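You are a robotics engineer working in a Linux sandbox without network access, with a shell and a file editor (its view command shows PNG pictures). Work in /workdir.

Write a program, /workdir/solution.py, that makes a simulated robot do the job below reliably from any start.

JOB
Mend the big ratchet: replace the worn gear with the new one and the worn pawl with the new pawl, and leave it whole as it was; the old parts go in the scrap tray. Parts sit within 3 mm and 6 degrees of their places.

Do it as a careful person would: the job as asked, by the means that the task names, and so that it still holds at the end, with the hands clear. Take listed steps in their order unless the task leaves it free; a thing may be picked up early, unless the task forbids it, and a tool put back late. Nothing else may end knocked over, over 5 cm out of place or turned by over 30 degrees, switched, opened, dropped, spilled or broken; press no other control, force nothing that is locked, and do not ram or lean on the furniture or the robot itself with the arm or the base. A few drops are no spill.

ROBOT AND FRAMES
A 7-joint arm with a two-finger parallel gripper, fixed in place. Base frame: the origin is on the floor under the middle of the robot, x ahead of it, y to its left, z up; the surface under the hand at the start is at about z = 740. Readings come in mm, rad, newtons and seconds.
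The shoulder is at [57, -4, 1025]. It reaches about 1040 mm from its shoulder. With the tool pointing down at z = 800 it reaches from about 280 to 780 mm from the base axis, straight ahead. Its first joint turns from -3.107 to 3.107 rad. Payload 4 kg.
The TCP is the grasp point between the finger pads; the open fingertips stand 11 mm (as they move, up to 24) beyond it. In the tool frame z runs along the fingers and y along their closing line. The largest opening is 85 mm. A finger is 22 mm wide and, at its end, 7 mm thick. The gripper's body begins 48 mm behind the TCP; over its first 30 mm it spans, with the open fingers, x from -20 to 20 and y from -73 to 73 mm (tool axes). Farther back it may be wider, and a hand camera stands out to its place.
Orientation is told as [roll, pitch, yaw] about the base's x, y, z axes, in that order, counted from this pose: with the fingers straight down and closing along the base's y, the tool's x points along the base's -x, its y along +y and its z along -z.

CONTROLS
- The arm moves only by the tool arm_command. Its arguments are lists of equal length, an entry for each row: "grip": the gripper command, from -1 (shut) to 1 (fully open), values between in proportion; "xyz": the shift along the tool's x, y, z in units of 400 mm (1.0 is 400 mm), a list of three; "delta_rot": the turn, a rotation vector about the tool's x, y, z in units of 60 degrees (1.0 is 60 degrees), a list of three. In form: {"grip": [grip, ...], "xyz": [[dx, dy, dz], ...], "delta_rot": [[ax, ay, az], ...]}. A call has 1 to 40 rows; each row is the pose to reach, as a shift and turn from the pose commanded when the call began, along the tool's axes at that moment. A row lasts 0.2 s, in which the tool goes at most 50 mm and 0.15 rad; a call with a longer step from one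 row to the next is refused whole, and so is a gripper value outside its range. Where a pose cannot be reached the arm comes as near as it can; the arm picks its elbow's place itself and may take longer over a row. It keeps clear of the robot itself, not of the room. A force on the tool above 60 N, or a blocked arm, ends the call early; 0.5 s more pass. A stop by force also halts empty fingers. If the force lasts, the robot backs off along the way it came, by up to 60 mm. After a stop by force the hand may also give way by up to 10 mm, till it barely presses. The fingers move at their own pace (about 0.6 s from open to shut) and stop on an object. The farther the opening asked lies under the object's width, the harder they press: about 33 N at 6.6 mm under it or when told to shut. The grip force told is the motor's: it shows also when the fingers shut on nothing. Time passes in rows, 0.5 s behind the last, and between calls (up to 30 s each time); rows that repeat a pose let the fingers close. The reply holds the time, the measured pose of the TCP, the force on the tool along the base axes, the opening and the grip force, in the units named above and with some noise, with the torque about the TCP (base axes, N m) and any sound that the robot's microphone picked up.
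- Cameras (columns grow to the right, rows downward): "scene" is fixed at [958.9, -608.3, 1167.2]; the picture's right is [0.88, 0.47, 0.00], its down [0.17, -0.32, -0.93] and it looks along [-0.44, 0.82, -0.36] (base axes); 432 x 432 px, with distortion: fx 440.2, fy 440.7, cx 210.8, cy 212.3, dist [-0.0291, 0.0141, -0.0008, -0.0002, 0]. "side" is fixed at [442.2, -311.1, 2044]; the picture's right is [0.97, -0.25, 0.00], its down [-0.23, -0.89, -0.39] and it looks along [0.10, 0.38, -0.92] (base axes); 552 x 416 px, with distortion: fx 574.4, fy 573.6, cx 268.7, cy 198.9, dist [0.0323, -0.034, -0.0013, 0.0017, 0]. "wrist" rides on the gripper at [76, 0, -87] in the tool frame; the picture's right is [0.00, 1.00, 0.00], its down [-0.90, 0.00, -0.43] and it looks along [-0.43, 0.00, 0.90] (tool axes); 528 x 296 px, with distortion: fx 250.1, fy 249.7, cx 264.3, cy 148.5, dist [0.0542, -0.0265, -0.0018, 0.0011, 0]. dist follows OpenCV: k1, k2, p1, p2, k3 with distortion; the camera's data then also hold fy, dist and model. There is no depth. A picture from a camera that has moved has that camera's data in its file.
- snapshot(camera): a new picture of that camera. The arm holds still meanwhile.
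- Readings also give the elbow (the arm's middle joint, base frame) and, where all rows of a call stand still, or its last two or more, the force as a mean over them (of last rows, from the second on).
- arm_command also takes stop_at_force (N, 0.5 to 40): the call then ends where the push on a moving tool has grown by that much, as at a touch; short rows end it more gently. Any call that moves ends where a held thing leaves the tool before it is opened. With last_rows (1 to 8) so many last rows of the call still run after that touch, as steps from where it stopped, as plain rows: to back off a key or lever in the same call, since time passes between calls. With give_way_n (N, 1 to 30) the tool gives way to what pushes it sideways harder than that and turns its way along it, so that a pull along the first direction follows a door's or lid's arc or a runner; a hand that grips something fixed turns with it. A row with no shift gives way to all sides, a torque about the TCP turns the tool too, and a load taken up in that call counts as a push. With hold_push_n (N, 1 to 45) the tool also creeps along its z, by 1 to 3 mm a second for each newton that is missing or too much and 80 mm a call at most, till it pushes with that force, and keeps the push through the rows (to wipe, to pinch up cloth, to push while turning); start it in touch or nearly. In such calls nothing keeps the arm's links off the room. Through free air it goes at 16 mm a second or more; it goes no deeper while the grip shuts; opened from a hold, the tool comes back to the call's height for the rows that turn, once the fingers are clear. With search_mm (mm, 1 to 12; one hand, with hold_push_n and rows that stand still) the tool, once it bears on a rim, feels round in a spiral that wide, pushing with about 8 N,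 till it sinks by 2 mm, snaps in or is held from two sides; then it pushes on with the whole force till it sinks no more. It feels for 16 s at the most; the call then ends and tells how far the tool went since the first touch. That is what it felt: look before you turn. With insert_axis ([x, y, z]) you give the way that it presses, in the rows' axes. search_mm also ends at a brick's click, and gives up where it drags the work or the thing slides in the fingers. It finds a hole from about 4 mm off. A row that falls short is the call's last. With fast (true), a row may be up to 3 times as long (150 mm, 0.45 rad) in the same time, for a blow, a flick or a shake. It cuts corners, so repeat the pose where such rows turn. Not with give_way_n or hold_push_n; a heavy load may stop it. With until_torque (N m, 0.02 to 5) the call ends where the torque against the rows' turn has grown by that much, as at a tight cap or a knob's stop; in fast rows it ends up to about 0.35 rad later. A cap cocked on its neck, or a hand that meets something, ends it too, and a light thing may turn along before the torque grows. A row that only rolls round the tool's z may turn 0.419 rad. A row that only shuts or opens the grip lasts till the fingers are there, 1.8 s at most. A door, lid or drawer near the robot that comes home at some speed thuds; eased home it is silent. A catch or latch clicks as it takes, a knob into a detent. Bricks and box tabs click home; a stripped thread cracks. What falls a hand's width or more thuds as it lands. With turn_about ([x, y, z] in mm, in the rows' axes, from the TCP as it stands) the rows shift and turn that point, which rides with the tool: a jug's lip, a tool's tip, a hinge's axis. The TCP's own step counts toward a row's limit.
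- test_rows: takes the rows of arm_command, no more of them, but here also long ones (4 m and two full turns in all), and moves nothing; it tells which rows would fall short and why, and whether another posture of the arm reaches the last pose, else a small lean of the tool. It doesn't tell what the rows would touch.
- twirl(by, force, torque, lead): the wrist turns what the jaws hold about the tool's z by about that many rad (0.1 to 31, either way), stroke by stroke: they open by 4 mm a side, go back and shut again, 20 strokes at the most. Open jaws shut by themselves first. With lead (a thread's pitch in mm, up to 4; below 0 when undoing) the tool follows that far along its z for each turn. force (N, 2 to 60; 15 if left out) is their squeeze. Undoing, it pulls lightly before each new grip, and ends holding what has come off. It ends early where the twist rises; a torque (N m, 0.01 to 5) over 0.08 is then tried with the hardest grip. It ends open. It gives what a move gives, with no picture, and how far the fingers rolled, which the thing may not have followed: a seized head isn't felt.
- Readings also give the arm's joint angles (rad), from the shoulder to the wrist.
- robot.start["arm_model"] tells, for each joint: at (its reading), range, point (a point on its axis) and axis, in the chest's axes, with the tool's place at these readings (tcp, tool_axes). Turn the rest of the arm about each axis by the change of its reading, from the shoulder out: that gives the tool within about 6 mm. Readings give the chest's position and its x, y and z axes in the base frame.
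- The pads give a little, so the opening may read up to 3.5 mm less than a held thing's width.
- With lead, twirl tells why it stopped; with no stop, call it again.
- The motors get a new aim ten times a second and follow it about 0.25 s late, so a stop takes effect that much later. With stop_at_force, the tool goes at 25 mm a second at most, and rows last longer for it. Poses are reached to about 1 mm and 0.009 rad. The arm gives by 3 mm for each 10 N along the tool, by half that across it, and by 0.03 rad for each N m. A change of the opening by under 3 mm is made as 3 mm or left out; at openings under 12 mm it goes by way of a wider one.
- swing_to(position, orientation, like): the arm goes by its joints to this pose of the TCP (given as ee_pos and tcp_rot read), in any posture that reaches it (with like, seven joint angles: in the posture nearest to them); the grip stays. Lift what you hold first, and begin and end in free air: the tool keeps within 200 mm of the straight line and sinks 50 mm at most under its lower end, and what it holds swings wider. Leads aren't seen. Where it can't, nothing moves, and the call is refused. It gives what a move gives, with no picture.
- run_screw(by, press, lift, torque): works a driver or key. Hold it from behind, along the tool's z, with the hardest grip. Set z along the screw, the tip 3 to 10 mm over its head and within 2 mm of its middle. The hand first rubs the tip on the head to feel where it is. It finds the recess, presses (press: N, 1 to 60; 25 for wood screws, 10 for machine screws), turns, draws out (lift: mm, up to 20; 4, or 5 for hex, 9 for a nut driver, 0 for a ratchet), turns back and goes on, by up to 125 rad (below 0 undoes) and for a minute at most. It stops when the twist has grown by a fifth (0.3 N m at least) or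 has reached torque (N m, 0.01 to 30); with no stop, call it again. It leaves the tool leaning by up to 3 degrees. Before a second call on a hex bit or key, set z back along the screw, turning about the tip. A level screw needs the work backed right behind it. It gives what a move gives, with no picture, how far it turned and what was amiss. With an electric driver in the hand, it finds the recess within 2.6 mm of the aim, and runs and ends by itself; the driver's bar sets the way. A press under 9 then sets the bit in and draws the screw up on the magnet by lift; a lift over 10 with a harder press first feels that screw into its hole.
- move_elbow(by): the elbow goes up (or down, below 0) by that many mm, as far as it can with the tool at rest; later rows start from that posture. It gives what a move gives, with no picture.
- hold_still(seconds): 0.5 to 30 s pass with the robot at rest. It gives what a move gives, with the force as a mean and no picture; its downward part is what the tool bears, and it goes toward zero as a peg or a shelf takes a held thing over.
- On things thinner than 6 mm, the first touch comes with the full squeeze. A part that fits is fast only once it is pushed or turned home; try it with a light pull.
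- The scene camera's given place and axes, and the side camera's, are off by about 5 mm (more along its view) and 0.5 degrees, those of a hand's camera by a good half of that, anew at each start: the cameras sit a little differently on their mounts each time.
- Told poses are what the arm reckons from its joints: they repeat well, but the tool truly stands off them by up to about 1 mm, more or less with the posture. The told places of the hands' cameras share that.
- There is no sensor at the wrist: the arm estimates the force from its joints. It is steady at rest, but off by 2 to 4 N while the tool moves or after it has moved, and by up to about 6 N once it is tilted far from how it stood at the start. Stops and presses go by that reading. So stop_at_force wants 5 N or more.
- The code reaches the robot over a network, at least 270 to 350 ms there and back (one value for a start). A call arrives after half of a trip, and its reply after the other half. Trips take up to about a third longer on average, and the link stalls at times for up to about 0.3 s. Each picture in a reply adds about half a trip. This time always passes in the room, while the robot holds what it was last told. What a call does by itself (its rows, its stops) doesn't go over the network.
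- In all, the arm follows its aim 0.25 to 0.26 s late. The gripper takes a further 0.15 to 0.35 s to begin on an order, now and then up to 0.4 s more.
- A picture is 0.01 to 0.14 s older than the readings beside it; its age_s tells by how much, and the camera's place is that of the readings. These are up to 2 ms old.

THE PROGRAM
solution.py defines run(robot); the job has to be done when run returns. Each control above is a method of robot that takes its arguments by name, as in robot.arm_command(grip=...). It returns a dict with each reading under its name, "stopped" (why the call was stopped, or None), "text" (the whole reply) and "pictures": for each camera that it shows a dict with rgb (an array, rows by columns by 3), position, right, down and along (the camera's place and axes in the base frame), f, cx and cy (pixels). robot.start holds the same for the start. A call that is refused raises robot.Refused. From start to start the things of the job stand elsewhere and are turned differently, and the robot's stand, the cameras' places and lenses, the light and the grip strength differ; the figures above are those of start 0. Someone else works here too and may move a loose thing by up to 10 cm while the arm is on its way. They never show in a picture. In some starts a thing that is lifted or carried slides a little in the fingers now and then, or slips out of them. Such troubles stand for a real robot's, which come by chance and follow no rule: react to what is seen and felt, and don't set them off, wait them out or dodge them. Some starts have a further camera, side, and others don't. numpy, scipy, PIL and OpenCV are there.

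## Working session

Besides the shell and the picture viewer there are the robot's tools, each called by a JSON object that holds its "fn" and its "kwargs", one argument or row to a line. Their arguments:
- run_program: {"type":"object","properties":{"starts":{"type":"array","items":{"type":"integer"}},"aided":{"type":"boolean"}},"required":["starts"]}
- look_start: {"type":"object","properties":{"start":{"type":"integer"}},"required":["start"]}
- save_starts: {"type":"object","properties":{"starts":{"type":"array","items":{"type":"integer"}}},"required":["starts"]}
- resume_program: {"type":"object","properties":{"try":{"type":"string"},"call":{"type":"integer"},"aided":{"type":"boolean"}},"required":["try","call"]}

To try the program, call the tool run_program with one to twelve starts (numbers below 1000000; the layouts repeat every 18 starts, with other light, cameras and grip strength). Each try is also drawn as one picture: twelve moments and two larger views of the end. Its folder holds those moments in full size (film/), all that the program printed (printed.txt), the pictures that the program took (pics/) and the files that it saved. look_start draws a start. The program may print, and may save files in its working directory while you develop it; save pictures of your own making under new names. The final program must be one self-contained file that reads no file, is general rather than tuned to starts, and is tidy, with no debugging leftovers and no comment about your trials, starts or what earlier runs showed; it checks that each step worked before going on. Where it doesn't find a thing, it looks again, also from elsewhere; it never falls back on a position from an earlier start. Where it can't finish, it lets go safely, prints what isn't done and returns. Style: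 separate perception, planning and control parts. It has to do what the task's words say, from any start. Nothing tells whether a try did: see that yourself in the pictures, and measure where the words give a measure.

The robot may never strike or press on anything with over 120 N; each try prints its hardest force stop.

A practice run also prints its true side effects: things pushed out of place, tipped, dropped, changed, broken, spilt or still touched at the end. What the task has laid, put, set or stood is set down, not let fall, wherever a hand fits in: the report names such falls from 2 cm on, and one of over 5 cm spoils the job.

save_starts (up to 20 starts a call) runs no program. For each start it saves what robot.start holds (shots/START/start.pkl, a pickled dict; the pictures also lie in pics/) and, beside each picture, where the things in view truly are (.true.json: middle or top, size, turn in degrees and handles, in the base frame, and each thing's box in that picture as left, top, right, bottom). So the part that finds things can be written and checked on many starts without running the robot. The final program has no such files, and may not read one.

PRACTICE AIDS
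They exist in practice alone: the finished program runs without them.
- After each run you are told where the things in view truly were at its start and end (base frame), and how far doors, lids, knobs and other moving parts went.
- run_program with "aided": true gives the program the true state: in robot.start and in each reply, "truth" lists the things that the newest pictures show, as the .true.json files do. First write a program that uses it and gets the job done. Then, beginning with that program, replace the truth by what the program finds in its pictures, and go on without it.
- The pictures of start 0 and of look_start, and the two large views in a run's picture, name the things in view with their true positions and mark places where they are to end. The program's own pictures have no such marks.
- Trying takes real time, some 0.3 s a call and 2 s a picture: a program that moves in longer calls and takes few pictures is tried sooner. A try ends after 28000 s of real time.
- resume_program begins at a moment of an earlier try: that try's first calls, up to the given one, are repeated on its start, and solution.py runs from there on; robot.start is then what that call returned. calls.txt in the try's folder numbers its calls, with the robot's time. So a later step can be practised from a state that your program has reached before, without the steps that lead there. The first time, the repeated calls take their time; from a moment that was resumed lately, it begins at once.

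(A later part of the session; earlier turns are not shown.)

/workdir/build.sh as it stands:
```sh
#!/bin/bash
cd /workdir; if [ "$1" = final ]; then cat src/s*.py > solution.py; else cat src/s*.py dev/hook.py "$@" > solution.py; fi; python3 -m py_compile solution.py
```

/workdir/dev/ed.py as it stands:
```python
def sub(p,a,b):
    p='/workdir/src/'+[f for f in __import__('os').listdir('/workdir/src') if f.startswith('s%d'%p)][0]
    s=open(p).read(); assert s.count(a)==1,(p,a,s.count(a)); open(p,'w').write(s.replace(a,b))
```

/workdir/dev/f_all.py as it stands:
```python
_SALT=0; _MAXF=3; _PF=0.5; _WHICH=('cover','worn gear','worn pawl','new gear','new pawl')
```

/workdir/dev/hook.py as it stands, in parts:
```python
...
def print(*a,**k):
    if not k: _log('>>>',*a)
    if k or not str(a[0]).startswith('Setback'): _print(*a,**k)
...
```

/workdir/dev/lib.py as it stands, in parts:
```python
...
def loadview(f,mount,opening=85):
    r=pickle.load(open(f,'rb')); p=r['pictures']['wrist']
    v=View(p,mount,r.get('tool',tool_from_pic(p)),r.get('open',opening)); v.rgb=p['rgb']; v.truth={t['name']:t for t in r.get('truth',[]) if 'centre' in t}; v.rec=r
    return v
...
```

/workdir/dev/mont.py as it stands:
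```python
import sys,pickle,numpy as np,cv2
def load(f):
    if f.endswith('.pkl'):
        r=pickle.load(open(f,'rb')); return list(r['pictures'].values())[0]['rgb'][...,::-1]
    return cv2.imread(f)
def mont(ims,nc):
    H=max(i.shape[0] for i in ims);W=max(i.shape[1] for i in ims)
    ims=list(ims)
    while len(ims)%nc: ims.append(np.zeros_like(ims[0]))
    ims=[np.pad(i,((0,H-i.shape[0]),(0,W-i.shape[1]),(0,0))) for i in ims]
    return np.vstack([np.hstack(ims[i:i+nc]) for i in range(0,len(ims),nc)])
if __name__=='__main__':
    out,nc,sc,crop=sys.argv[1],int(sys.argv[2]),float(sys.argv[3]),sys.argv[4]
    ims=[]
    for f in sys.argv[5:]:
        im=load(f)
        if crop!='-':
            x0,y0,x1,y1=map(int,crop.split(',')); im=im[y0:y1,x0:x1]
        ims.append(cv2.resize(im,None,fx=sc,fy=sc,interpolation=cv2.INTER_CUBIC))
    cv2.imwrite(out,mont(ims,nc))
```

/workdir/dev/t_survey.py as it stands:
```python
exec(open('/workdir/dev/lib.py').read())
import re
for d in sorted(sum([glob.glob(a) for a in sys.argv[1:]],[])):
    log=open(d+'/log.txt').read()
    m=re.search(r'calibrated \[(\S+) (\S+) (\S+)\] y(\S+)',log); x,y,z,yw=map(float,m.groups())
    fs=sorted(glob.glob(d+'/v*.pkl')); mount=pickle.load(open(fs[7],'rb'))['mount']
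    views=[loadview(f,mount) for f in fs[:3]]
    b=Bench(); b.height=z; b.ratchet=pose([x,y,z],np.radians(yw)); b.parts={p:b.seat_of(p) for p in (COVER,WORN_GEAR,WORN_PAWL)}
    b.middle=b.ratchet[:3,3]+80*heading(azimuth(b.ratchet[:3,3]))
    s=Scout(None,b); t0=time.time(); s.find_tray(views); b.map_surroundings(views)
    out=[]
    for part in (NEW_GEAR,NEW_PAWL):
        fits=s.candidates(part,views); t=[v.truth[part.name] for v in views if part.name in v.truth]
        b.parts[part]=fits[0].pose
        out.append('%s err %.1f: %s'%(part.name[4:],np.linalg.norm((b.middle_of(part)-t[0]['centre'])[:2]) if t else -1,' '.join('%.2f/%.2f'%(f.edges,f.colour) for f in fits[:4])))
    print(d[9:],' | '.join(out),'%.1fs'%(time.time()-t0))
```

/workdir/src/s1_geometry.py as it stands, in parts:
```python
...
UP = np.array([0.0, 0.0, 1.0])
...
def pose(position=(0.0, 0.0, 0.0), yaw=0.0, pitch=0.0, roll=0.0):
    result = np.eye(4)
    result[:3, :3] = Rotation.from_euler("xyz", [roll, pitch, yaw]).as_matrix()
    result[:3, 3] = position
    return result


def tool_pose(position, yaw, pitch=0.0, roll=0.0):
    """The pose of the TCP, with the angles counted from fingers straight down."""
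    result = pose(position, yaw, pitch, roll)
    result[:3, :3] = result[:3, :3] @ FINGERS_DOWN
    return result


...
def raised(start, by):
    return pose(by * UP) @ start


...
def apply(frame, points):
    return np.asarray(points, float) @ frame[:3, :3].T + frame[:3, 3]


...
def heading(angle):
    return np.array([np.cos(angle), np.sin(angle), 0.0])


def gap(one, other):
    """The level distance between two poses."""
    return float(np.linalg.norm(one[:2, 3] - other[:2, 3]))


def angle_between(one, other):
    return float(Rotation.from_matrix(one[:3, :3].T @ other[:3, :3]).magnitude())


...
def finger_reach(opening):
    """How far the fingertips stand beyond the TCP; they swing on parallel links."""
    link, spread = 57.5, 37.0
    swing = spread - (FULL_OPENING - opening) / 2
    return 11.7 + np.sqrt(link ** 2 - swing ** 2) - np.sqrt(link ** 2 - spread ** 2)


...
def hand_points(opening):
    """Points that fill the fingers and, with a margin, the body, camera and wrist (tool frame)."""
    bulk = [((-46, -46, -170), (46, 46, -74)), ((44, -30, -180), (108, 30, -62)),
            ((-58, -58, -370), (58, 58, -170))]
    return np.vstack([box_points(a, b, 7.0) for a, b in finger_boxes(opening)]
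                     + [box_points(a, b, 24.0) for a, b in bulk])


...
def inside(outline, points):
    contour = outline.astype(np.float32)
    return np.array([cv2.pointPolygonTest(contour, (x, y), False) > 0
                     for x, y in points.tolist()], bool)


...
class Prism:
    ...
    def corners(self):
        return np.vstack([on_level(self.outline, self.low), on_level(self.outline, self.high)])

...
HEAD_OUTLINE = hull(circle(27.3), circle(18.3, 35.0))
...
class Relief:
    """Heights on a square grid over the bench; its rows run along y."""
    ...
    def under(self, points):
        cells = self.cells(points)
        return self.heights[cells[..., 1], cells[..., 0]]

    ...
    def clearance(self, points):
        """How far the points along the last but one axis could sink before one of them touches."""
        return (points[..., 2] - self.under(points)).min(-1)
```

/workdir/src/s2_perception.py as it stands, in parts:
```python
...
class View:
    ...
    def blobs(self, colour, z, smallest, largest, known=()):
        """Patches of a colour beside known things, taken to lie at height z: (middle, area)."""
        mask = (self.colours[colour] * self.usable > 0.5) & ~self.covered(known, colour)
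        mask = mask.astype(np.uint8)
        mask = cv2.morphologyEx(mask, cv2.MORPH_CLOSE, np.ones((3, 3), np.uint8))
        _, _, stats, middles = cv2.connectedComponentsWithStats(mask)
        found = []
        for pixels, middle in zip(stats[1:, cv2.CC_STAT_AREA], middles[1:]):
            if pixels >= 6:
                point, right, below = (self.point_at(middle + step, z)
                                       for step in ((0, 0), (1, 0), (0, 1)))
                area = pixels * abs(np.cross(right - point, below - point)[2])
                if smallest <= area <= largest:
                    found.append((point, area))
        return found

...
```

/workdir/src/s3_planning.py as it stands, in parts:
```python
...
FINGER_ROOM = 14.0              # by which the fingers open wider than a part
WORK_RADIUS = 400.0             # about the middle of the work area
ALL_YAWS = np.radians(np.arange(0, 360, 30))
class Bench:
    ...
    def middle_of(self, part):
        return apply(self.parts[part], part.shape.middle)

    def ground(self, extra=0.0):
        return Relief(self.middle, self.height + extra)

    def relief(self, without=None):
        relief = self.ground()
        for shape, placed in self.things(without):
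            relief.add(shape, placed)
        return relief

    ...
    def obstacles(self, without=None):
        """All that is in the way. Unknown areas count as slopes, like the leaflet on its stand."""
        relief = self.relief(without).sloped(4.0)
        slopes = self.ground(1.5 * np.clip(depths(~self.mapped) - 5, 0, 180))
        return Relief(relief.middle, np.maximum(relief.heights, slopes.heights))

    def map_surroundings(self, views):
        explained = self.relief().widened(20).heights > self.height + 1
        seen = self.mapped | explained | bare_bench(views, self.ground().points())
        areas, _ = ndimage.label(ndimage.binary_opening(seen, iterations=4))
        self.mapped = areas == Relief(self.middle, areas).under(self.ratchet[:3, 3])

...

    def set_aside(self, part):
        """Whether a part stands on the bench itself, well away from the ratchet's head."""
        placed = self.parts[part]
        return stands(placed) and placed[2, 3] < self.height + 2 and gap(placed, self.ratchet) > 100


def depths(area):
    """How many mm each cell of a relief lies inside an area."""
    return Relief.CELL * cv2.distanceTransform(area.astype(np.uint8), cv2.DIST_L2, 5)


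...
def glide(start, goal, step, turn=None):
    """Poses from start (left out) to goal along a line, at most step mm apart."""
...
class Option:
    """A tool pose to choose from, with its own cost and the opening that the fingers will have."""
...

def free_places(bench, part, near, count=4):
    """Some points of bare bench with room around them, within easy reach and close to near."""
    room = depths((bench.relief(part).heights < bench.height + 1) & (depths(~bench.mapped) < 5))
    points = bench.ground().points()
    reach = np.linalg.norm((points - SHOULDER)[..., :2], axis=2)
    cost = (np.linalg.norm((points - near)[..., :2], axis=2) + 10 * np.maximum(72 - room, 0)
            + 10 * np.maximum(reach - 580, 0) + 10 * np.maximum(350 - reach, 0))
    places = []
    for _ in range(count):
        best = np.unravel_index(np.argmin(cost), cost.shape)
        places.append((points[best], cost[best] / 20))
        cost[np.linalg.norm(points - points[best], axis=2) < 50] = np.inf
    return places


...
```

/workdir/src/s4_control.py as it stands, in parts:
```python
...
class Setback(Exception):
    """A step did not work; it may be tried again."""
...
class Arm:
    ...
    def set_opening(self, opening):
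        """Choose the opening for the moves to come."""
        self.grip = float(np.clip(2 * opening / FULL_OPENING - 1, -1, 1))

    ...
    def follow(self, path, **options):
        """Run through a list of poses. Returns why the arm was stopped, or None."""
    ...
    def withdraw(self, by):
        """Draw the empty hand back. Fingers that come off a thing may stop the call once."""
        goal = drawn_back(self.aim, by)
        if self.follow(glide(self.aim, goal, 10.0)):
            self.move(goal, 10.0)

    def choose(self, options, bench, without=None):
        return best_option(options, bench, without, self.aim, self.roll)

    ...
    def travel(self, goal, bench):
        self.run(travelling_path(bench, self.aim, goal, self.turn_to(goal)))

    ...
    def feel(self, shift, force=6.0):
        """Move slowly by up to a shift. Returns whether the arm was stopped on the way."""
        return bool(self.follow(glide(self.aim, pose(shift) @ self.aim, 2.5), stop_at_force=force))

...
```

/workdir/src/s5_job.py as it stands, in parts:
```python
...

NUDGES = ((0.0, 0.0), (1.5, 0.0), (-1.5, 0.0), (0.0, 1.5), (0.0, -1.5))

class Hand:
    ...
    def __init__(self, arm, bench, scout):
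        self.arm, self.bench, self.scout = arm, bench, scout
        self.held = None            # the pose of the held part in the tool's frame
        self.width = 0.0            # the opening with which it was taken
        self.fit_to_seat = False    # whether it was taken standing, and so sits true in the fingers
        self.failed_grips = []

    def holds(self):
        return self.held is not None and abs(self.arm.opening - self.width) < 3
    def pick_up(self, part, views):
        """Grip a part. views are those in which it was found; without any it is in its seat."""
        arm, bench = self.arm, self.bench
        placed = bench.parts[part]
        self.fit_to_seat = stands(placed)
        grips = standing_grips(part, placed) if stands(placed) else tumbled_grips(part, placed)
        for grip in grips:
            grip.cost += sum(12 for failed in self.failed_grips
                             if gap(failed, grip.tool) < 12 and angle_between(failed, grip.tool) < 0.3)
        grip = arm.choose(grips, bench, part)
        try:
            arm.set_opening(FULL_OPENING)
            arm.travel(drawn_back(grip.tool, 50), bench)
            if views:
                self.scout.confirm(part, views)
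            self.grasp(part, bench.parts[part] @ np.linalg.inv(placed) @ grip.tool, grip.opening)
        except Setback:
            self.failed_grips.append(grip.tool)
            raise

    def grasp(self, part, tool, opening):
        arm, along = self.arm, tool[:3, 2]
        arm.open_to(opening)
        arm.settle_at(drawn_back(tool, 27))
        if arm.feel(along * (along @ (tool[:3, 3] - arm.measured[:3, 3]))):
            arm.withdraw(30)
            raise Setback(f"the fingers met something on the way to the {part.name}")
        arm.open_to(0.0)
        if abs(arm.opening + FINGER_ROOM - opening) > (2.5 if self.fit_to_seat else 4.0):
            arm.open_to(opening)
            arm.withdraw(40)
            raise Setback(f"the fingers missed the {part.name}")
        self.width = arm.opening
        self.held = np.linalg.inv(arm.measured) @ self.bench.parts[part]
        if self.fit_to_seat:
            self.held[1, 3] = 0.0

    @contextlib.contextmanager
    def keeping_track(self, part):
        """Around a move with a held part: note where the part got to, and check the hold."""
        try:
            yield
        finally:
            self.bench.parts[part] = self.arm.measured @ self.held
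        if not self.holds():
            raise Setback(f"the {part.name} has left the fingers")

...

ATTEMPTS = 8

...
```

{"fn": "run_program", "kwargs": {
  "starts": [21,31],
  "aided": true
}}

```text
start 21: the program ran to its end; ended at 488 s after 205 calls; force stops 0; side effects: none; picture: runs/017_start21/film.png
truly, at the start (base frame, mm): new pawl middle [477.0, 544.0, 761.0], turned -9.0 degrees; new gear middle [462.0, 362.0, 765.0], turned -22.0 degrees; ratchet cover middle [409.0, 305.0, 780.0], turned -45.0 degrees; worn gear middle [400.0, 315.0, 782.0], turned -45.0 degrees; worn pawl middle [422.0, 292.0, 778.0], turned -45.0 degrees; scrap tray top [283.0, 396.0, 744.0], turned -45.0 degrees; scrap tray middle [283.0, 396.0, 756.0], turned -45.0 degrees
truly, at the end (base frame, mm): new pawl middle [421.0, 292.0, 778.0], turned -46.0 degrees; new gear middle [400.0, 315.0, 782.0], turned 45.0 degrees; ratchet cover middle [409.0, 305.0, 780.0], turned -45.0 degrees; worn gear middle [253.0, 385.0, 769.0], turned 1.0 degrees; worn pawl middle [295.0, 428.0, 754.0], turned -130.0 degrees; scrap tray top [271.0, 406.0, 744.0], turned -44.0 degrees; scrap tray middle [271.0, 406.0, 756.0], turned -44.0 degrees; leaflet middle [714.0, 547.0, 873.0], turned -42.0 degrees
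The ratchet is mended.

start 31: the program ran to its end; ended at 551 s after 210 calls; force stops 0; side effects: none; picture: runs/017_start31/film.png
truly, at the start (base frame, mm): new pawl middle [602.0, 347.0, 761.0], turned -49.0 degrees; new gear middle [445.0, 489.0, 765.0], turned -61.0 degrees; ratchet cover middle [515.0, 270.0, 780.0], turned -45.0 degrees; worn gear middle [506.0, 279.0, 782.0], turned -45.0 degrees; worn pawl middle [528.0, 257.0, 778.0], turned -45.0 degrees; scrap tray top [389.0, 361.0, 744.0], turned -45.0 degrees; scrap tray middle [389.0, 361.0, 756.0], turned -45.0 degrees
truly, at the end (base frame, mm): new pawl middle [555.0, 191.0, 751.0], turned 138.0 degrees; new gear middle [445.0, 489.0, 765.0], turned -61.0 degrees; ratchet cover middle [434.0, 200.0, 744.0], turned -60.0 degrees; worn gear middle [371.0, 341.0, 769.0], turned -60.0 degrees; worn pawl middle [414.0, 382.0, 765.0], turned -59.0 degrees; scrap tray top [389.0, 361.0, 744.0], turned -45.0 degrees; scrap tray middle [389.0, 361.0, 756.0], turned -45.0 degrees; leaflet middle [799.0, 438.0, 873.0], turned -56.0 degrees
Not done: fit the new pawl; fit the new gear; put the cover back on
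```

```bash
cd /workdir; for s in 21 31; do echo == $s; grep -v "calibrated\|heard: pop'\] \[\| top " runs/017_start$s/log.txt | cut -c1-200; done
```

```text
== 21
#17 t42 cands new gear [462.2 361.8 739.2] y67.1 t0.0 e0.56 c0.92 | [513.7 613.1 739.2] y45.1 t0.0 e0.17 c0.90 | [475.9 539.5 739.2] y7.9 t0.0 e0.29 c0.21 | ERR [ 0.2 -0.2 -0.8] TRUE y-22.0 t0
#17 t42 cands new pawl [479.4 543.7 739.2] y-11.5 t0.0 e0.39 c0.77 | [512.2 613.5 739.2] y-72.0 t0.0 e0.16 c0.97 | [591.8 132.3 774.2] y-99.6 t0.0 e0.18 c0.36 | ERR [ 1.6 -0.1 -0.3] TRUE y-9.0 t0
#23 t61 grasped cover 54.8 lean 0
#27 t71 lower cover True -0.1 pitch 0 ERR [ 1.1  0.8 -0.8] TRUE y-30.0 t0
#30 t75 confirm cover [315.0 245.9 739.3] y-29.7 t0.1 e0.82 ERR [ 1.3 -0.6 -0.8] TRUE y-30.0 t0
#35 t88 grasped worn gear 18.8 lean 0
#35 t88 >>> FAULT worn gear 3 20
#37 t91 >>> Setback: dropped on purpose
#41 t99 standing worn gear 1 [399.8 313.9 756.2] y43.4 t0.0 e0.50 c0.93 ERR [ 0.8 -0.1 -0.8] TRUE y-45.0 t0
#43 t104 standing worn gear 2 [399.7 314.0 756.2] y44.4 t0.0 e0.51 c0.92 ERR [ 0.7  0.  -0.8] TRUE y-45.0 t0
#45 t108 confirm worn gear [399.8 313.9 756.2] y44.9 t0.0 e0.50 ERR [ 0.8 -0.1 -0.8] TRUE y-45.0 t0
#49 t117 grasped worn gear 19.2 lean 0
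#49 t117 >>> FAULT worn gear 14 20
#50 t121 EVENT worn gear since #49: [399.0, 314.0, 782.0] -> [351.0, 345.0, 770.0] tool d[-39.  35.  49.] tilt 0->26 z [736.0, 804.0]
#50 t121 EVENT scrap tray since #49: [283.0, 396.0, 756.0] -> [274.0, 404.0, 756.0] tool d[-87.  29.  37.] tilt 0->0 z [740.0, 772.0]
#51 t123 >>> Setback: dropped on purpose
#55 t130 standing worn gear 1 [317.8 348.4 771.2] y46.1 t0.0 e0.20 c0.10 ERR [-33.2   3.4  26.2] TRUE y-3.0 t26
#57 t134 standing worn gear 2 [279.1 348.6 771.2] y49.7 t0.0 e0.13 c0.02 ERR [-71.9   3.6  26.2] TRUE y-3.0 t26
#62 t146 tumbled worn gear [301.5 316.7 763.7] y129.1 t95.4 e0.26 c0.03 ERR [-68.1 -11.8  -8.7] TRUE y-3.0 t26 4s
#64 t154 cands worn gear [354.1 343.5 739.2] y45.5 t0.0 e0.24 c0.89 | [291.6 457.1 743.2] y36.9 t0.0 e0.13 c0.00 | [238.0 329.8 771.2] y45.9 t0.0 e0.09 c0.05 | ERR [ 3.1 -1.5 -5.8] TRUE y-3.0 t26
#66 t158 standing worn gear 1 [356.0 347.5 739.2] y55.7 t0.0 e0.21 c0.84 ERR [ 5.   2.5 -5.8] TRUE y-3.0 t26
#68 t163 standing worn gear 2 [350.7 345.2 739.2] y51.8 t0.0 e0.20 c0.85 ERR [-0.3  0.2 -5.8] TRUE y-3.0 t26
#73 t174 tumbled worn gear [359.6 337.2 746.7] y171.4 t25.9 e0.49 c0.90 ERR [ 0.9 -0.2 -0.8] TRUE y-3.0 t26 4s
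#75 t183 confirm worn gear [359.7 337.2 746.7] y171.4 t25.9 e0.60 ERR [ 0.9 -0.2 -0.8] TRUE y-3.0 t26
#81 t195 grasped worn gear 18.8 lean 16
#84 t203 lower worn gear True -0.2 pitch 20 ERR [ 0.4  0.3 -0.8] TRUE y0.0 t1
#87 t207 confirm worn gear [254.3 383.6 743.2] y179.8 t0.1 e0.65 ERR [ 0.4 -0.3 -0.8] TRUE y0.0 t0
#92 t223 grasped worn pawl 12.0 lean 0
#92 t223 >>> FAULT worn pawl 15 22
#93 t227 EVENT worn pawl since #92: [422.0, 293.0, 779.0] -> [347.0, 362.0, 750.0] tool d[-27. -13.  66.] tilt 0->90 z [740.0, 761.0]
#93 t227 EVENT scrap tray since #92: [274.0, 404.0, 756.0] -> [271.0, 406.0, 756.0] tool d[-123.    7.   36.] tilt 0->0 z [740.0, 772.0]
#94 t228 >>> Setback: dropped on purpose
#98 t236 standing worn pawl 1 [343.7 367.9 739.2] y-45.2 t0.0 e0.26 c0.61 ERR [-3.8  6.5 10.7] TRUE y155.0 t90
#100 t240 standing worn pawl 2 [333.9 366.0 739.2] y-154.0 t0.0 e0.26 c0.54 ERR [-12.4   4.4  10.7] TRUE y155.0 t90
#105 t253 tumbled worn pawl [367.9 352.5 750.2] y-24.8 t88.6 e0.51 c0.92 ERR [ 1.3 -0.5 -0. ] TRUE y155.0 t90 7s
#107 t265 confirm worn pawl [368.0 352.6 750.6] y-24.5 t88.7 e0.36 ERR [ 1.4 -0.5  0.3] TRUE y155.0 t90
#112 t276 grasped worn pawl 22.8 lean 19
#116 t286 lower worn pawl True 0.4 pitch 25 ERR [ 1.   0.9 -0.8] TRUE y-150.0 t96
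#119 t290 confirm worn pawl [313.8 438.5 756.2] y29.7 t95.1 e0.44 ERR [ 0.3 -0.  -0.5] TRUE y-130.0 t90
#125 t306 standing new pawl 1 [479.2 544.1 739.2] y-7.8 t0.0 e0.58 c0.90 ERR [ 1.4  0.2 -0.3] TRUE y-9.0 t0
#127 t311 standing new pawl 2 [479.3 544.1 739.2] y-8.2 t0.0 e0.58 c0.89 ERR [ 1.5  0.2 -0.3] TRUE y-9.0 t0
#129 t318 confirm new pawl [479.3 544.0 739.2] y-8.3 t0.0 e0.56 ERR [ 1.5  0.1 -0.3] TRUE y-9.0 t0
#134 t329 grasped new pawl 12.0 lean 10
#139 t344 lower new pawl True -0.3 pitch 10 ERR [ 1.8  0.  -1.3] TRUE y-46.0 t0
#146 t356 standing new gear 1 [462.7 361.5 739.2] y67.8 t0.0 e0.62 c0.96 ERR [ 0.7 -0.5 -0.8] TRUE y-22.0 t0
#148 t361 standing new gear 2 [462.6 361.7 739.2] y67.9 t0.0 e0.59 c0.95 ERR [ 0.6 -0.3 -0.8] TRUE y-22.0 t0
#150 t365 confirm new gear [462.7 361.6 739.2] y67.6 t0.0 e0.55 ERR [ 0.7 -0.4 -0.8] TRUE y-22.0 t0
#155 t376 grasped new gear 18.8 lean 0
#160 t389 lower new gear True -0.2 pitch 0 ERR [ 0.  -0.2 -0.8] TRUE y45.0 t0
#167 t402 standing cover 1 [314.8 246.1 739.2] y-29.7 t0.0 e0.89 c0.96 ERR [ 1.1 -0.3 -0.8] TRUE y-30.0 t0
#169 t408 standing cover 2 [314.9 246.0 739.2] y-29.9 t0.0 e0.90 c0.95 ERR [ 1.1 -0.4 -0.8] TRUE y-30.0 t0
#171 t413 confirm cover [314.9 246.0 739.2] y-29.8 t0.0 e0.85 ERR [ 1.1 -0.5 -0.8] TRUE y-30.0 t0
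#176 t423 EVENT ratchet cover since #175: [325.0, 240.0, 744.0] -> [379.0, 192.0, 744.0] tool d[-72. -14. -28.] tilt 0->0 z [740.0, 748.0]
#179 t430 >>> Setback: the fingers missed the cover
#181 t432 standing cover 1 [315.6 207.2 739.2] y68.6 t0.0 e0.09 c0.00 ERR [-58.6  27.3  -0.8] TRUE y-28.0 t0
#183 t438 standing cover 2 [367.9 197.8 739.2] y-28.4 t0.0 e0.84 c0.93 ERR [ 0.4 -0.3 -0.8] TRUE y-28.0 t0
#185 t444 confirm cover [368.1 197.7 739.2] y-28.3 t0.0 e0.87 ERR [ 0.5 -0.5 -0.8] TRUE y-28.0 t0
#190 t454 grasped cover 54.8 lean 0
#195 t468 lower cover True 0.9 pitch 0 ERR [ 1.2 -0.4 -1.8] TRUE y-45.0 t0
#203 t484   !  ['heard: snap'] [407.1, 308.1, 807.2] 34.8 [-1.8, -2.6, 13.4]
#205 t488 >>> The ratchet is mended.
#205 t488 END cpu 37
== 31
#17 t42 cands new gear [445.6 490.0 739.1] y28.4 t0.0 e0.52 c0.92 | [553.5 -11.6 739.1] y10.7 t0.0 e0.19 c0.90 | [840.8 230.5 739.1] y69.0 t0.0 e0.25 c0.50 | ERR [ 0.6  1.  -0.9] TRUE y-61.0 t0
#17 t42 cands new pawl [603.3 347.0 739.1] y-47.9 t0.0 e0.47 c0.73 | [555.9 -15.8 739.1] y112.0 t0.0 e0.31 c1.00 | [835.2 224.8 739.1] y-88.2 t0.0 e0.21 c0.59 | ERR [ 0.7  0.6 -0.4] TRUE y-49.0 t0
#24 t64 grasped cover 54.9 lean 0
#27 t73 lower cover True 0.2 pitch 0 ERR [-0.2  0.6 -0.9] TRUE y-60.0 t0
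#30 t77 confirm cover [428.0 211.5 739.1] y-59.8 t0.1 e0.83 ERR [ 0.5  0.2 -0.9] TRUE y-60.0 t0
#37 t93 grasped worn gear 18.9 lean 0
#40 t100 EVENT worn gear since #39: [372.0, 340.0, 791.0] -> [371.0, 341.0, 788.0] tool d[ 0. -0.  4.] tilt 0->0 z [763.0, 813.0]
#42 t105 lower worn gear True 3.1 pitch 0 ERR [-0.1  0.5 -0.8] TRUE y-60.0 t0
#45 t109 confirm worn gear [371.5 340.6 743.2] y-60.0 t0.3 e0.60 ERR [ 0.4 -0.5 -0.8] TRUE y-60.0 t0
#51 t123 grasped worn pawl 12.1 lean 0
#54 t133 lower worn pawl True -0.0 pitch 0 ERR [ 0.5 -0.3 -0.4] TRUE y-59.0 t0
#57 t137 confirm worn pawl [415.3 381.1 743.1] y-59.6 t0.2 e0.61 ERR [ 0.9 -0.2 -0.4] TRUE y-59.0 t0
#63 t150 standing new pawl 1 [602.9 346.6 739.1] y-48.6 t0.0 e0.58 c0.94 ERR [ 0.3  0.2 -0.4] TRUE y-49.0 t0
#65 t155 standing new pawl 2 [603.1 346.7 739.1] y-47.8 t0.0 e0.51 c0.94 ERR [ 0.6  0.3 -0.4] TRUE y-49.0 t0
#67 t161 confirm new pawl [603.0 346.5 739.1] y-48.3 t0.0 e0.50 ERR [ 0.5  0.1 -0.4] TRUE y-49.0 t0
#73 t173 grasped new pawl 12.1 lean 0
#73 t173 >>> FAULT new pawl 6 15
#74 t176 EVENT new pawl since #73: [602.0, 347.0, 762.0] -> [627.0, 319.0, 751.0] tool d[-32.  37.  34.] tilt 0->90 z [740.0, 761.0]
#75 t177 >>> Setback: dropped on purpose
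#77 t180 standing new pawl 1 [600.0 316.4 739.1] y-139.2 t0.0 e0.10 c0.00 ERR [-26.4  -2.1   9.6] TRUE y131.0 t90
#79 t185 standing new pawl 2 [618.4 327.9 739.1] y-150.9 t0.0 e0.21 c0.88 ERR [-7.9  9.3  9.6] TRUE y131.0 t90
#84 t197 tumbled new pawl [613.3 336.0 750.1] y-49.2 t90.7 e0.49 c0.90 ERR [ 0.3  0.7 -0.4] TRUE y131.0 t90 6s
#86 t208 confirm new pawl [613.2 336.0 749.9] y-49.2 t90.2 e0.53 ERR [ 0.3  0.7 -0.3] TRUE y131.0 t90
#90 t218 grasped new pawl 12.4 lean 10
#93 t229 lower new pawl True 0.1 pitch 65 ERR [ 0.8  0.6 -0.5] TRUE y-33.0 t15
#94 t231 EVENT new pawl since #93: [509.0, 132.0, 763.0] -> [502.0, 138.0, 761.0] tool d[-6. -2. -7.] tilt 15->0 z [740.0, 783.0]
#97 t237 standing new pawl 1 [504.3 137.4 739.1] y-32.6 t0.0 e0.46 c0.68 ERR [ 1.6 -0.2 -0.4] TRUE y-34.0 t0
#99 t242 standing new pawl 2 [503.9 137.3 739.1] y-33.6 t0.0 e0.49 c0.79 ERR [ 1.2 -0.2 -0.4] TRUE y-34.0 t0
#101 t247 confirm new pawl [503.6 137.0 739.1] y-34.7 t0.0 e0.53 ERR [ 0.9 -0.5 -0.4] TRUE y-34.0 t0
#107 t259 grasped new pawl 12.4 lean 0
#107 t259 >>> FAULT new pawl 11 15
#108 t263 EVENT new pawl since #107: [502.0, 137.0, 762.0] -> [555.0, 191.0, 751.0] tool d[-43. -43.  69.] tilt 0->90 z [735.0, 766.0]
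#109 t264 >>> Setback: dropped on purpose
#111 t266 standing new pawl 1 [527.4 255.0 756.1] y-61.1 t0.0 e0.29 c0.82 ERR [-27.9  64.7  26.6] TRUE y138.0 t90
#113 t271 standing new pawl 2 [551.9 178.9 739.1] y48.7 t0.0 e0.17 c0.70 ERR [ -3.6 -12.7   9.6] TRUE y138.0 t90
#118 t283 tumbled new pawl [540.1 173.2 750.1] y-114.4 t99.2 e0.32 c0.80 ERR [-1.8 -1.3 -4.8] TRUE y138.0 t90 6s
#120 t296 confirm new pawl [540.3 173.3 750.0] y-117.3 t97.3 e0.40 ERR [-1.7 -0.9 -4.3] TRUE y138.0 t90
#124 t305 >>> Setback: the fingers met something on the way to the new pawl
#126 t309 standing new pawl 1 [563.0 207.0 774.1] y116.9 t0.0 e0.40 c0.57 ERR [ 8.4 15.3 44.6] TRUE y138.0 t90
#128 t314 standing new pawl 2 [551.5 178.6 739.1] y49.9 t0.0 e0.19 c0.83 ERR [ -4.  -13.    9.6] TRUE y138.0 t90
#133 t326 tumbled new pawl [540.4 173.0 751.4] y46.6 t98.1 e0.32 c0.86 ERR [-1.  -1.5 -1.9] TRUE y138.0 t90 7s
#136 t347 confirm new pawl [540.5 173.9 750.5] y47.3 t94.1 e0.37 ERR [-0.3 -0.9 -1.4] TRUE y138.0 t90
#140 t355 >>> Setback: the fingers met something on the way to the new pawl
#142 t359 standing new pawl 1 [550.4 178.5 739.1] y149.2 t0.0 e0.24 c0.75 ERR [ -3.9 -12.9   9.6] TRUE y138.0 t90
#144 t364 standing new pawl 2 [551.6 177.7 739.1] y-52.6 t0.0 e0.22 c0.85 ERR [ -3.9 -12.6   9.6] TRUE y138.0 t90
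#149 t377 tumbled new pawl [540.1 172.8 750.7] y46.4 t98.7 e0.36 c0.90 ERR [-1.5 -1.6 -2.9] TRUE y138.0 t90 7s
#151 t390 confirm new pawl [540.2 173.2 750.9] y46.8 t96.9 e0.54 ERR [-1.2 -1.3 -2. ] TRUE y138.0 t90
#157 t401 >>> Setback: the fingers met something on the way to the new pawl
#159 t405 standing new pawl 1 [563.7 206.3 774.1] y113.7 t0.0 e0.39 c0.58 ERR [ 9.  14.6 44.6] TRUE y138.0 t90
#161 t410 standing new pawl 2 [551.9 179.4 739.1] y54.9 t0.0 e0.19 c0.85 ERR [ -3.6 -12.2   9.6] TRUE y138.0 t90
#166 t422 tumbled new pawl [540.8 172.9 750.1] y48.5 t97.1 e0.36 c0.89 ERR [-0.9 -1.4 -2.8] TRUE y138.0 t90 7s
#169 t441 confirm new pawl [540.7 174.0 750.6] y47.3 t93.3 e0.49 ERR [-0.  -1.  -0.9] TRUE y138.0 t90
#175 t452 >>> Setback: the fingers met something on the way to the new pawl
#177 t456 standing new pawl 1 [553.9 178.8 739.1] y-41.3 t0.0 e0.28 c0.76 ERR [ -1.7 -11.7   9.6] TRUE y138.0 t90
#179 t461 standing new pawl 2 [552.4 179.2 739.1] y48.1 t0.0 e0.25 c0.80 ERR [ -3.1 -12.4   9.6] TRUE y138.0 t90
#184 t473 tumbled new pawl [540.4 173.0 750.8] y47.0 t97.4 e0.37 c0.88 ERR [-1.  -1.4 -2.3] TRUE y138.0 t90 7s
#186 t487 confirm new pawl [540.5 173.2 750.8] y47.3 t96.2 e0.46 ERR [-0.8 -1.3 -1.9] TRUE y138.0 t90
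#192 t498 >>> Setback: the fingers met something on the way to the new pawl
#194 t502 standing new pawl 1 [563.4 206.6 774.1] y114.8 t0.0 e0.38 c0.58 ERR [ 8.7 14.9 44.6] TRUE y138.0 t90
#196 t507 standing new pawl 2 [551.9 179.3 739.1] y54.2 t0.0 e0.19 c0.85 ERR [ -3.6 -12.4   9.6] TRUE y138.0 t90
#201 t519 tumbled new pawl [540.5 172.7 750.9] y47.6 t99.1 e0.34 c0.89 ERR [-1.4 -1.5 -2.9] TRUE y138.0 t90 6s
#204 t539 confirm new pawl [540.4 172.9 750.7] y47.5 t98.4 e0.30 ERR [-1.3 -1.3 -2.8] TRUE y138.0 t90
#209 t549 >>> Setback: the fingers met something on the way to the new pawl
#210 t551 >>> Not done: fit the new pawl; fit the new gear; put the cover back on
#210 t551 END cpu 71
```

```bash
cd /workdir; python3 dev/mont.py /tmp/a.png 3 1.0 - runs/017_start31/v{111,113,116,118,120,136,151,169,186}.pkl 2>&1 | tail -1; ls runs/017_start31/v1*.pkl | xargs -n1 basename | tr '\n' ' '; sed -n '119,125p;135,141p' runs/017_start31/calls.txt | cut -c1-200
```

```text
FileNotFoundError: [Errno 2] No such file or directory: 'runs/017_start31/v116.pkl'
v101.pkl v111.pkl v113.pkl v115.pkl v118.pkl v120.pkl v126.pkl v128.pkl v130.pkl v133.pkl v136.pkl v142.pkl v144.pkl v146.pkl v149.pkl v151.pkl v159.pkl v161.pkl v163.pkl v166.pkl v169.pkl v177.pkl v179.pkl v181.pkl v184.pkl v186.pkl v194.pkl v196.pkl v198.pkl 119 296.3 s arm_command
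120 296.7 s snapshot
121 299.2 s arm_command
122 300.9 s arm_command
123 303.2 s arm_command
124 304.9 s arm_command
125 308.8 s arm_command
135 346.6 s arm_command
136 347.0 s snapshot
137 349.5 s arm_command
138 351.2 s arm_command
139 353.6 s arm_command
140 355.3 s arm_command
141 359.0 s arm_command
```

View /tmp/a.png

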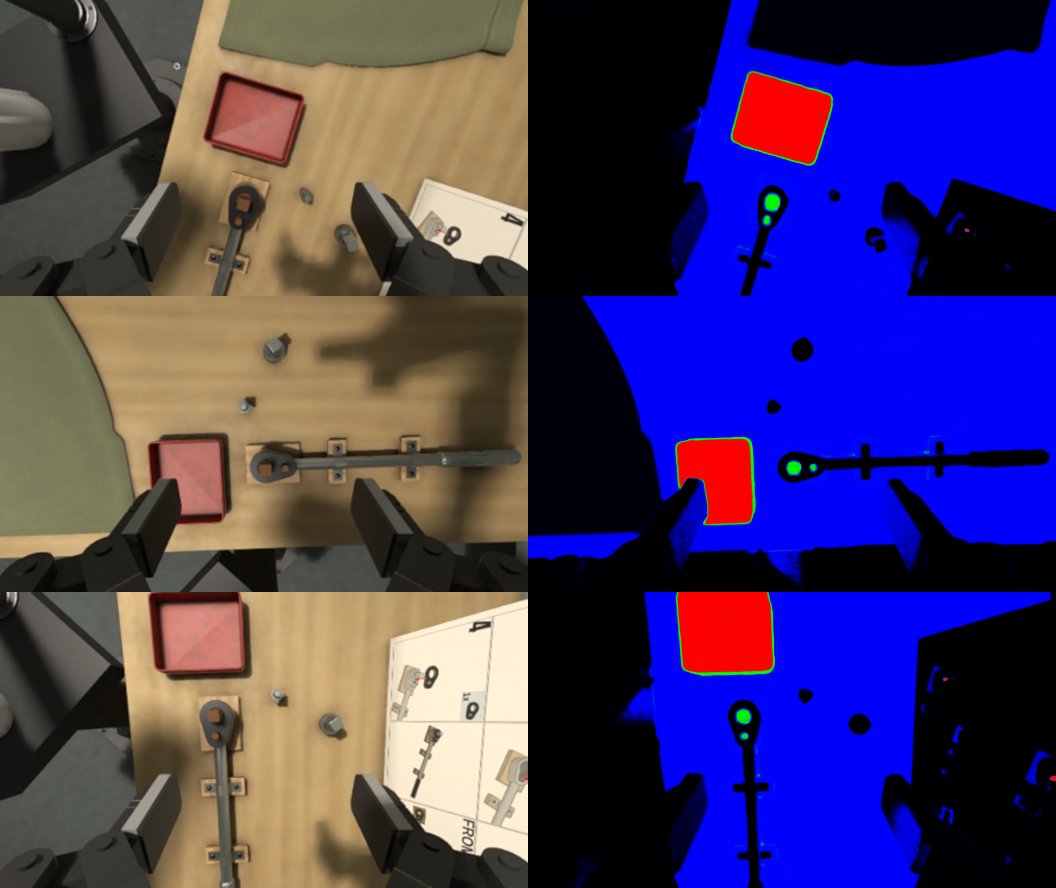

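```bash
cd /workdir; python3 dev/mont.py /tmp/a.png 3 1.0 - runs/017_start31/v{111,113,115,118,120,136,151,169,186}.pkl 2>&1 | tail -1
```

```text
(no output)
```

View /tmp/a.png

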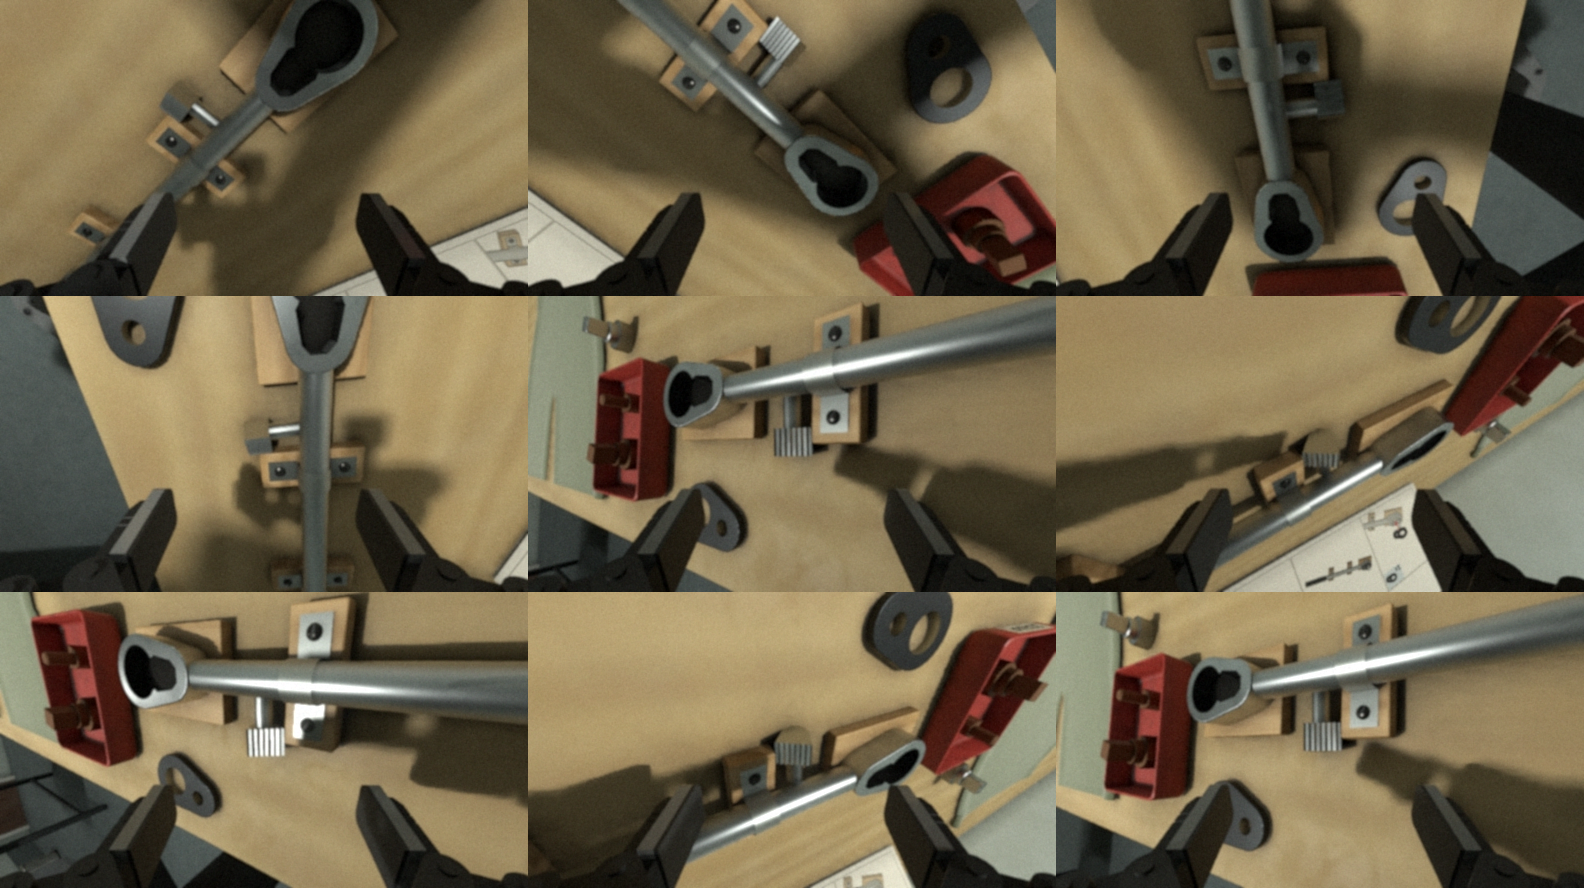

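```bash
cd /workdir; python3 - <<'E'
exec(open('/workdir/dev/ed.py').read())
sub(2,"""        mask = mask.astype(np.uint8)
        mask = cv2.morphologyEx(mask, cv2.MORPH_CLOSE, np.ones((3, 3), np.uint8))
""","""        for tidying in (cv2.MORPH_CLOSE, cv2.MORPH_OPEN):
            mask = cv2.morphologyEx(mask.astype(np.uint8), tidying, np.ones((3, 3), np.uint8))
""")
sub(3,"""    def map_surroundings(self, views):""","""    def room(self, part):
        \"\"\"For each cell of a relief: how far it is from anything but bare bench and this part.\"\"\"
        return depths((self.relief(part).heights < self.height + 1) & (depths(~self.mapped) < 5))

    def map_surroundings(self, views):""")
sub(3,"""    room = depths((bench.relief(part).heights < bench.height + 1) & (depths(~bench.mapped) < 5))
    points = bench.ground().points()
""","""    room, points = bench.room(part), bench.ground().points()
""")
sub(3,"""def free_places(bench""","""def is_cramped(bench, part, grip):
    return bench.obstacles(part).clearance(apply(grip.tool, hand_points(grip.opening))) < -1


def ways_to_touch(part, placed):
    \"\"\"Poses of the shut fingers just over a part's thick end.\"\"\"
    body = part.shape.prisms[0]
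    spot = apply(placed, [20.0 if part.flat else 0.0, 0, (body.low + body.high) / 2])
    spot[2] = apply(placed, body.corners())[:, 2].max() + finger_reach(0.0)
    return [Option(tool_pose(spot, yaw), 0.0, 0.0) for yaw in ALL_YAWS]


def way_out(bench, part):
    \"\"\"The level shift along which a part gets into the open soonest.\"\"\"
    room = Relief(bench.middle, np.minimum(bench.room(part), 50))
    outline = apply(bench.parts[part], part.shape.corners)
    return max((DRAG_LENGTH * heading(angle) for angle in np.radians(np.arange(0, 360, 15))),
               key=lambda shift: sum(np.sqrt(room.under(outline + share * shift)).sum()
                                     for share in (0.1, 0.2, 0.4, 0.7, 1.0)))


def free_places(bench""")
sub(3,"""WORK_RADIUS =""","""DRAG_LENGTH = 45.0              # for a part that lies too close to something to be gripped
WORK_RADIUS =""")
sub(5,"""        for grip in grips:
            grip.cost += sum(12 for failed in self.failed_grips
                             if gap(failed, grip.tool) < 12 and angle_between(failed, grip.tool) < 0.3)
        grip = arm.choose(grips, bench, part)
        try:
""","""        self.failed_grips = [tool for tool in self.failed_grips if gap(tool, placed) < 60]
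        for grip in grips:
            grip.cost += sum(12 for failed in self.failed_grips
                             if gap(failed, grip.tool) < 12 and angle_between(failed, grip.tool) < 0.3)
        grip = arm.choose(grips, bench, part)
        if views and not bench.over_head(part) and not self.just_dragged:
            if len(self.failed_grips) > 1 or is_cramped(bench, part, grip):
                self.drag(part)
                raise Setback(f"the {part.name} had to be dragged into the open")
        self.just_dragged = False
        try:
""")
sub(5,"""        self.width = arm.opening
""","""        self.width, self.failed_grips = arm.opening, []
""")
sub(5,"""        self.failed_grips = []

""","""        self.failed_grips = []      # since the last one that worked
        self.just_dragged = False

""")
sub(5,"""    @contextlib.contextmanager
""","""    def drag(self, part):
        \"\"\"Bear lightly on a part with shut fingers, and slide it away from what is next to it.\"\"\"
        arm, bench = self.arm, self.bench
        self.just_dragged, self.failed_grips = True, []
        arm.set_opening(0.0)
        arm.travel(raised(arm.choose(ways_to_touch(part, bench.parts[part]), bench, part).tool, 20), bench)
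        if arm.feel(-32 * UP):
            shift = pose(way_out(bench, part))
            arm.follow(glide(arm.aim, shift @ arm.aim, 4.0), hold_push_n=DRAG_PUSH)
            arm.aim, bench.parts[part] = arm.measured, shift @ bench.parts[part]
        arm.withdraw(40)

    @contextlib.contextmanager
""")
sub(5,"""NUDGES = ""","""DRAG_PUSH = 7.0             # newtons
NUDGES = """)
sub(3,"""    def set_aside(self, part):""","""    def over_head(self, part):
        middle = apply(np.linalg.inv(self.ratchet), self.middle_of(part))
        return bool(inside(HEAD_OUTLINE, middle[None, :2])[0])

    def set_aside(self, part):""")
sub(5,"ATTEMPTS = 8","ATTEMPTS = 12")
E
cat > /tmp/t.py <<'E'
exec(open('/workdir/dev/lib.py').read())
for f in ('runs/017_start21/v055.pkl','runs/017_start21/v057.pkl','runs/017_start21/v064.pkl'):
    r=pickle.load(open(f,'rb')); v=loadview(f,r['mount'])
    print([(p[:2].round(),int(a)) for p,a in v.blobs('rust',760,50,5000)], v.truth['worn gear']['centre'])
E
python3 /tmp/t.py; python3 dev/t_survey.py 'runs/016_*' | cut -c1-200;  ./build.sh dev/fault.py dev/f_all.py
```

```text
[(array([357., 342.]), 1168), (array([434., 286.]), 1092)] [351.0, 345.0, 770.0]
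[] [351.0, 345.0, 770.0]
[(array([355., 342.]), 1170), (array([427., 291.]), 516)] [351.0, 345.0, 770.0]
start0 gear err 2.2: 0.53/0.83 0.33/0.29 0.16/0.64 0.08/1.00 | pawl err 1.4: 0.52/0.79 0.26/0.74 0.12/1.00 0.19/0.35 7.5s
start1 gear err 1.9: 0.54/0.93 0.32/0.29 0.11/0.31 0.08/0.22 | pawl err 2.0: 0.52/0.79 0.14/0.35 0.11/0.37 0.10/0.19 5.6s
start10 gear err 1.2: 0.58/0.87 0.34/0.32 0.15/0.28 0.14/0.21 | pawl err 0.5: 0.52/0.83 0.24/0.36 0.15/0.33 0.14/0.35 5.8s
start11 gear err 1.1: 0.53/0.91 0.20/0.31 0.09/0.94 0.13/0.29 | pawl err 1.0: 0.35/0.81 0.13/1.00 0.21/0.36 0.16/0.45 6.3s
start2 gear err 0.2: 0.54/0.89 0.40/0.19 0.15/0.70 0.12/0.66 | pawl err 0.2: 0.52/0.57 0.30/0.81 0.20/0.35 0.19/0.33 7.8s
start3 gear err 2.3: 0.52/0.92 0.18/0.93 0.30/0.22 0.23/0.40 | pawl err 1.3: 0.35/0.74 0.27/0.89 0.29/0.70 0.25/0.50 10.3s
start4 gear err 0.3: 0.56/0.88 0.33/0.30 0.14/0.61 0.13/0.27 | pawl err 0.5: 0.43/0.83 0.28/0.72 0.20/0.35 0.16/0.37 6.7s
start5 gear err 0.7: 0.53/0.79 0.53/0.79 0.35/0.23 0.16/0.28 | pawl err 1.2: 0.46/0.71 0.41/0.00 0.23/0.36 0.13/0.36 6.7s
start6 gear err 1.0: 0.55/0.92 0.17/1.00 0.35/0.19 0.15/0.87 | pawl err 1.1: 0.48/0.57 0.24/1.00 0.15/1.00 0.17/0.60 8.7s
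start7 gear err 0.2: 0.52/0.90 0.16/1.00 0.30/0.20 0.15/0.71 | pawl err 0.5: 0.48/0.59 0.25/0.79 0.21/1.00 0.17/1.00 9.3s
start8 gear err 1.2: 0.45/0.92 0.28/0.86 0.31/0.25 0.15/0.90 | pawl err 1.1: 0.45/0.76 0.37/0.86 0.19/0.88 0.25/0.36 6.7s
start9 gear err 2.0: 0.52/0.76 0.52/0.76 0.27/0.47 0.09/0.94 | pawl err 1.0: 0.46/0.96 0.22/0.41 0.20/0.42 0.22/0.34 6.9s
```

{"fn": "run_program", "kwargs": {
  "starts": [31],
  "aided": true
}}

```text
start 31: the program ran to its end; ended at 472 s after 195 calls; force stops 0; side effects: none; picture: runs/018_start31/film.png
truly, at the start (base frame, mm): new pawl middle [602.0, 347.0, 761.0], turned -49.0 degrees; new gear middle [445.0, 489.0, 765.0], turned -61.0 degrees; ratchet cover middle [515.0, 270.0, 780.0], turned -45.0 degrees; worn gear middle [506.0, 279.0, 782.0], turned -45.0 degrees; worn pawl middle [528.0, 257.0, 778.0], turned -45.0 degrees; scrap tray top [389.0, 361.0, 744.0], turned -45.0 degrees; scrap tray middle [389.0, 361.0, 756.0], turned -45.0 degrees
truly, at the end (base frame, mm): new pawl middle [528.0, 257.0, 778.0], turned -46.0 degrees; new gear middle [506.0, 280.0, 782.0], turned -136.0 degrees; ratchet cover middle [515.0, 270.0, 780.0], turned -45.0 degrees; worn gear middle [372.0, 340.0, 769.0], turned -60.0 degrees; worn pawl middle [414.0, 382.0, 765.0], turned -60.0 degrees; scrap tray top [389.0, 361.0, 744.0], turned -45.0 degrees; scrap tray middle [389.0, 361.0, 756.0], turned -45.0 degrees; leaflet middle [799.0, 438.0, 873.0], turned -56.0 degrees
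The ratchet is mended.
```

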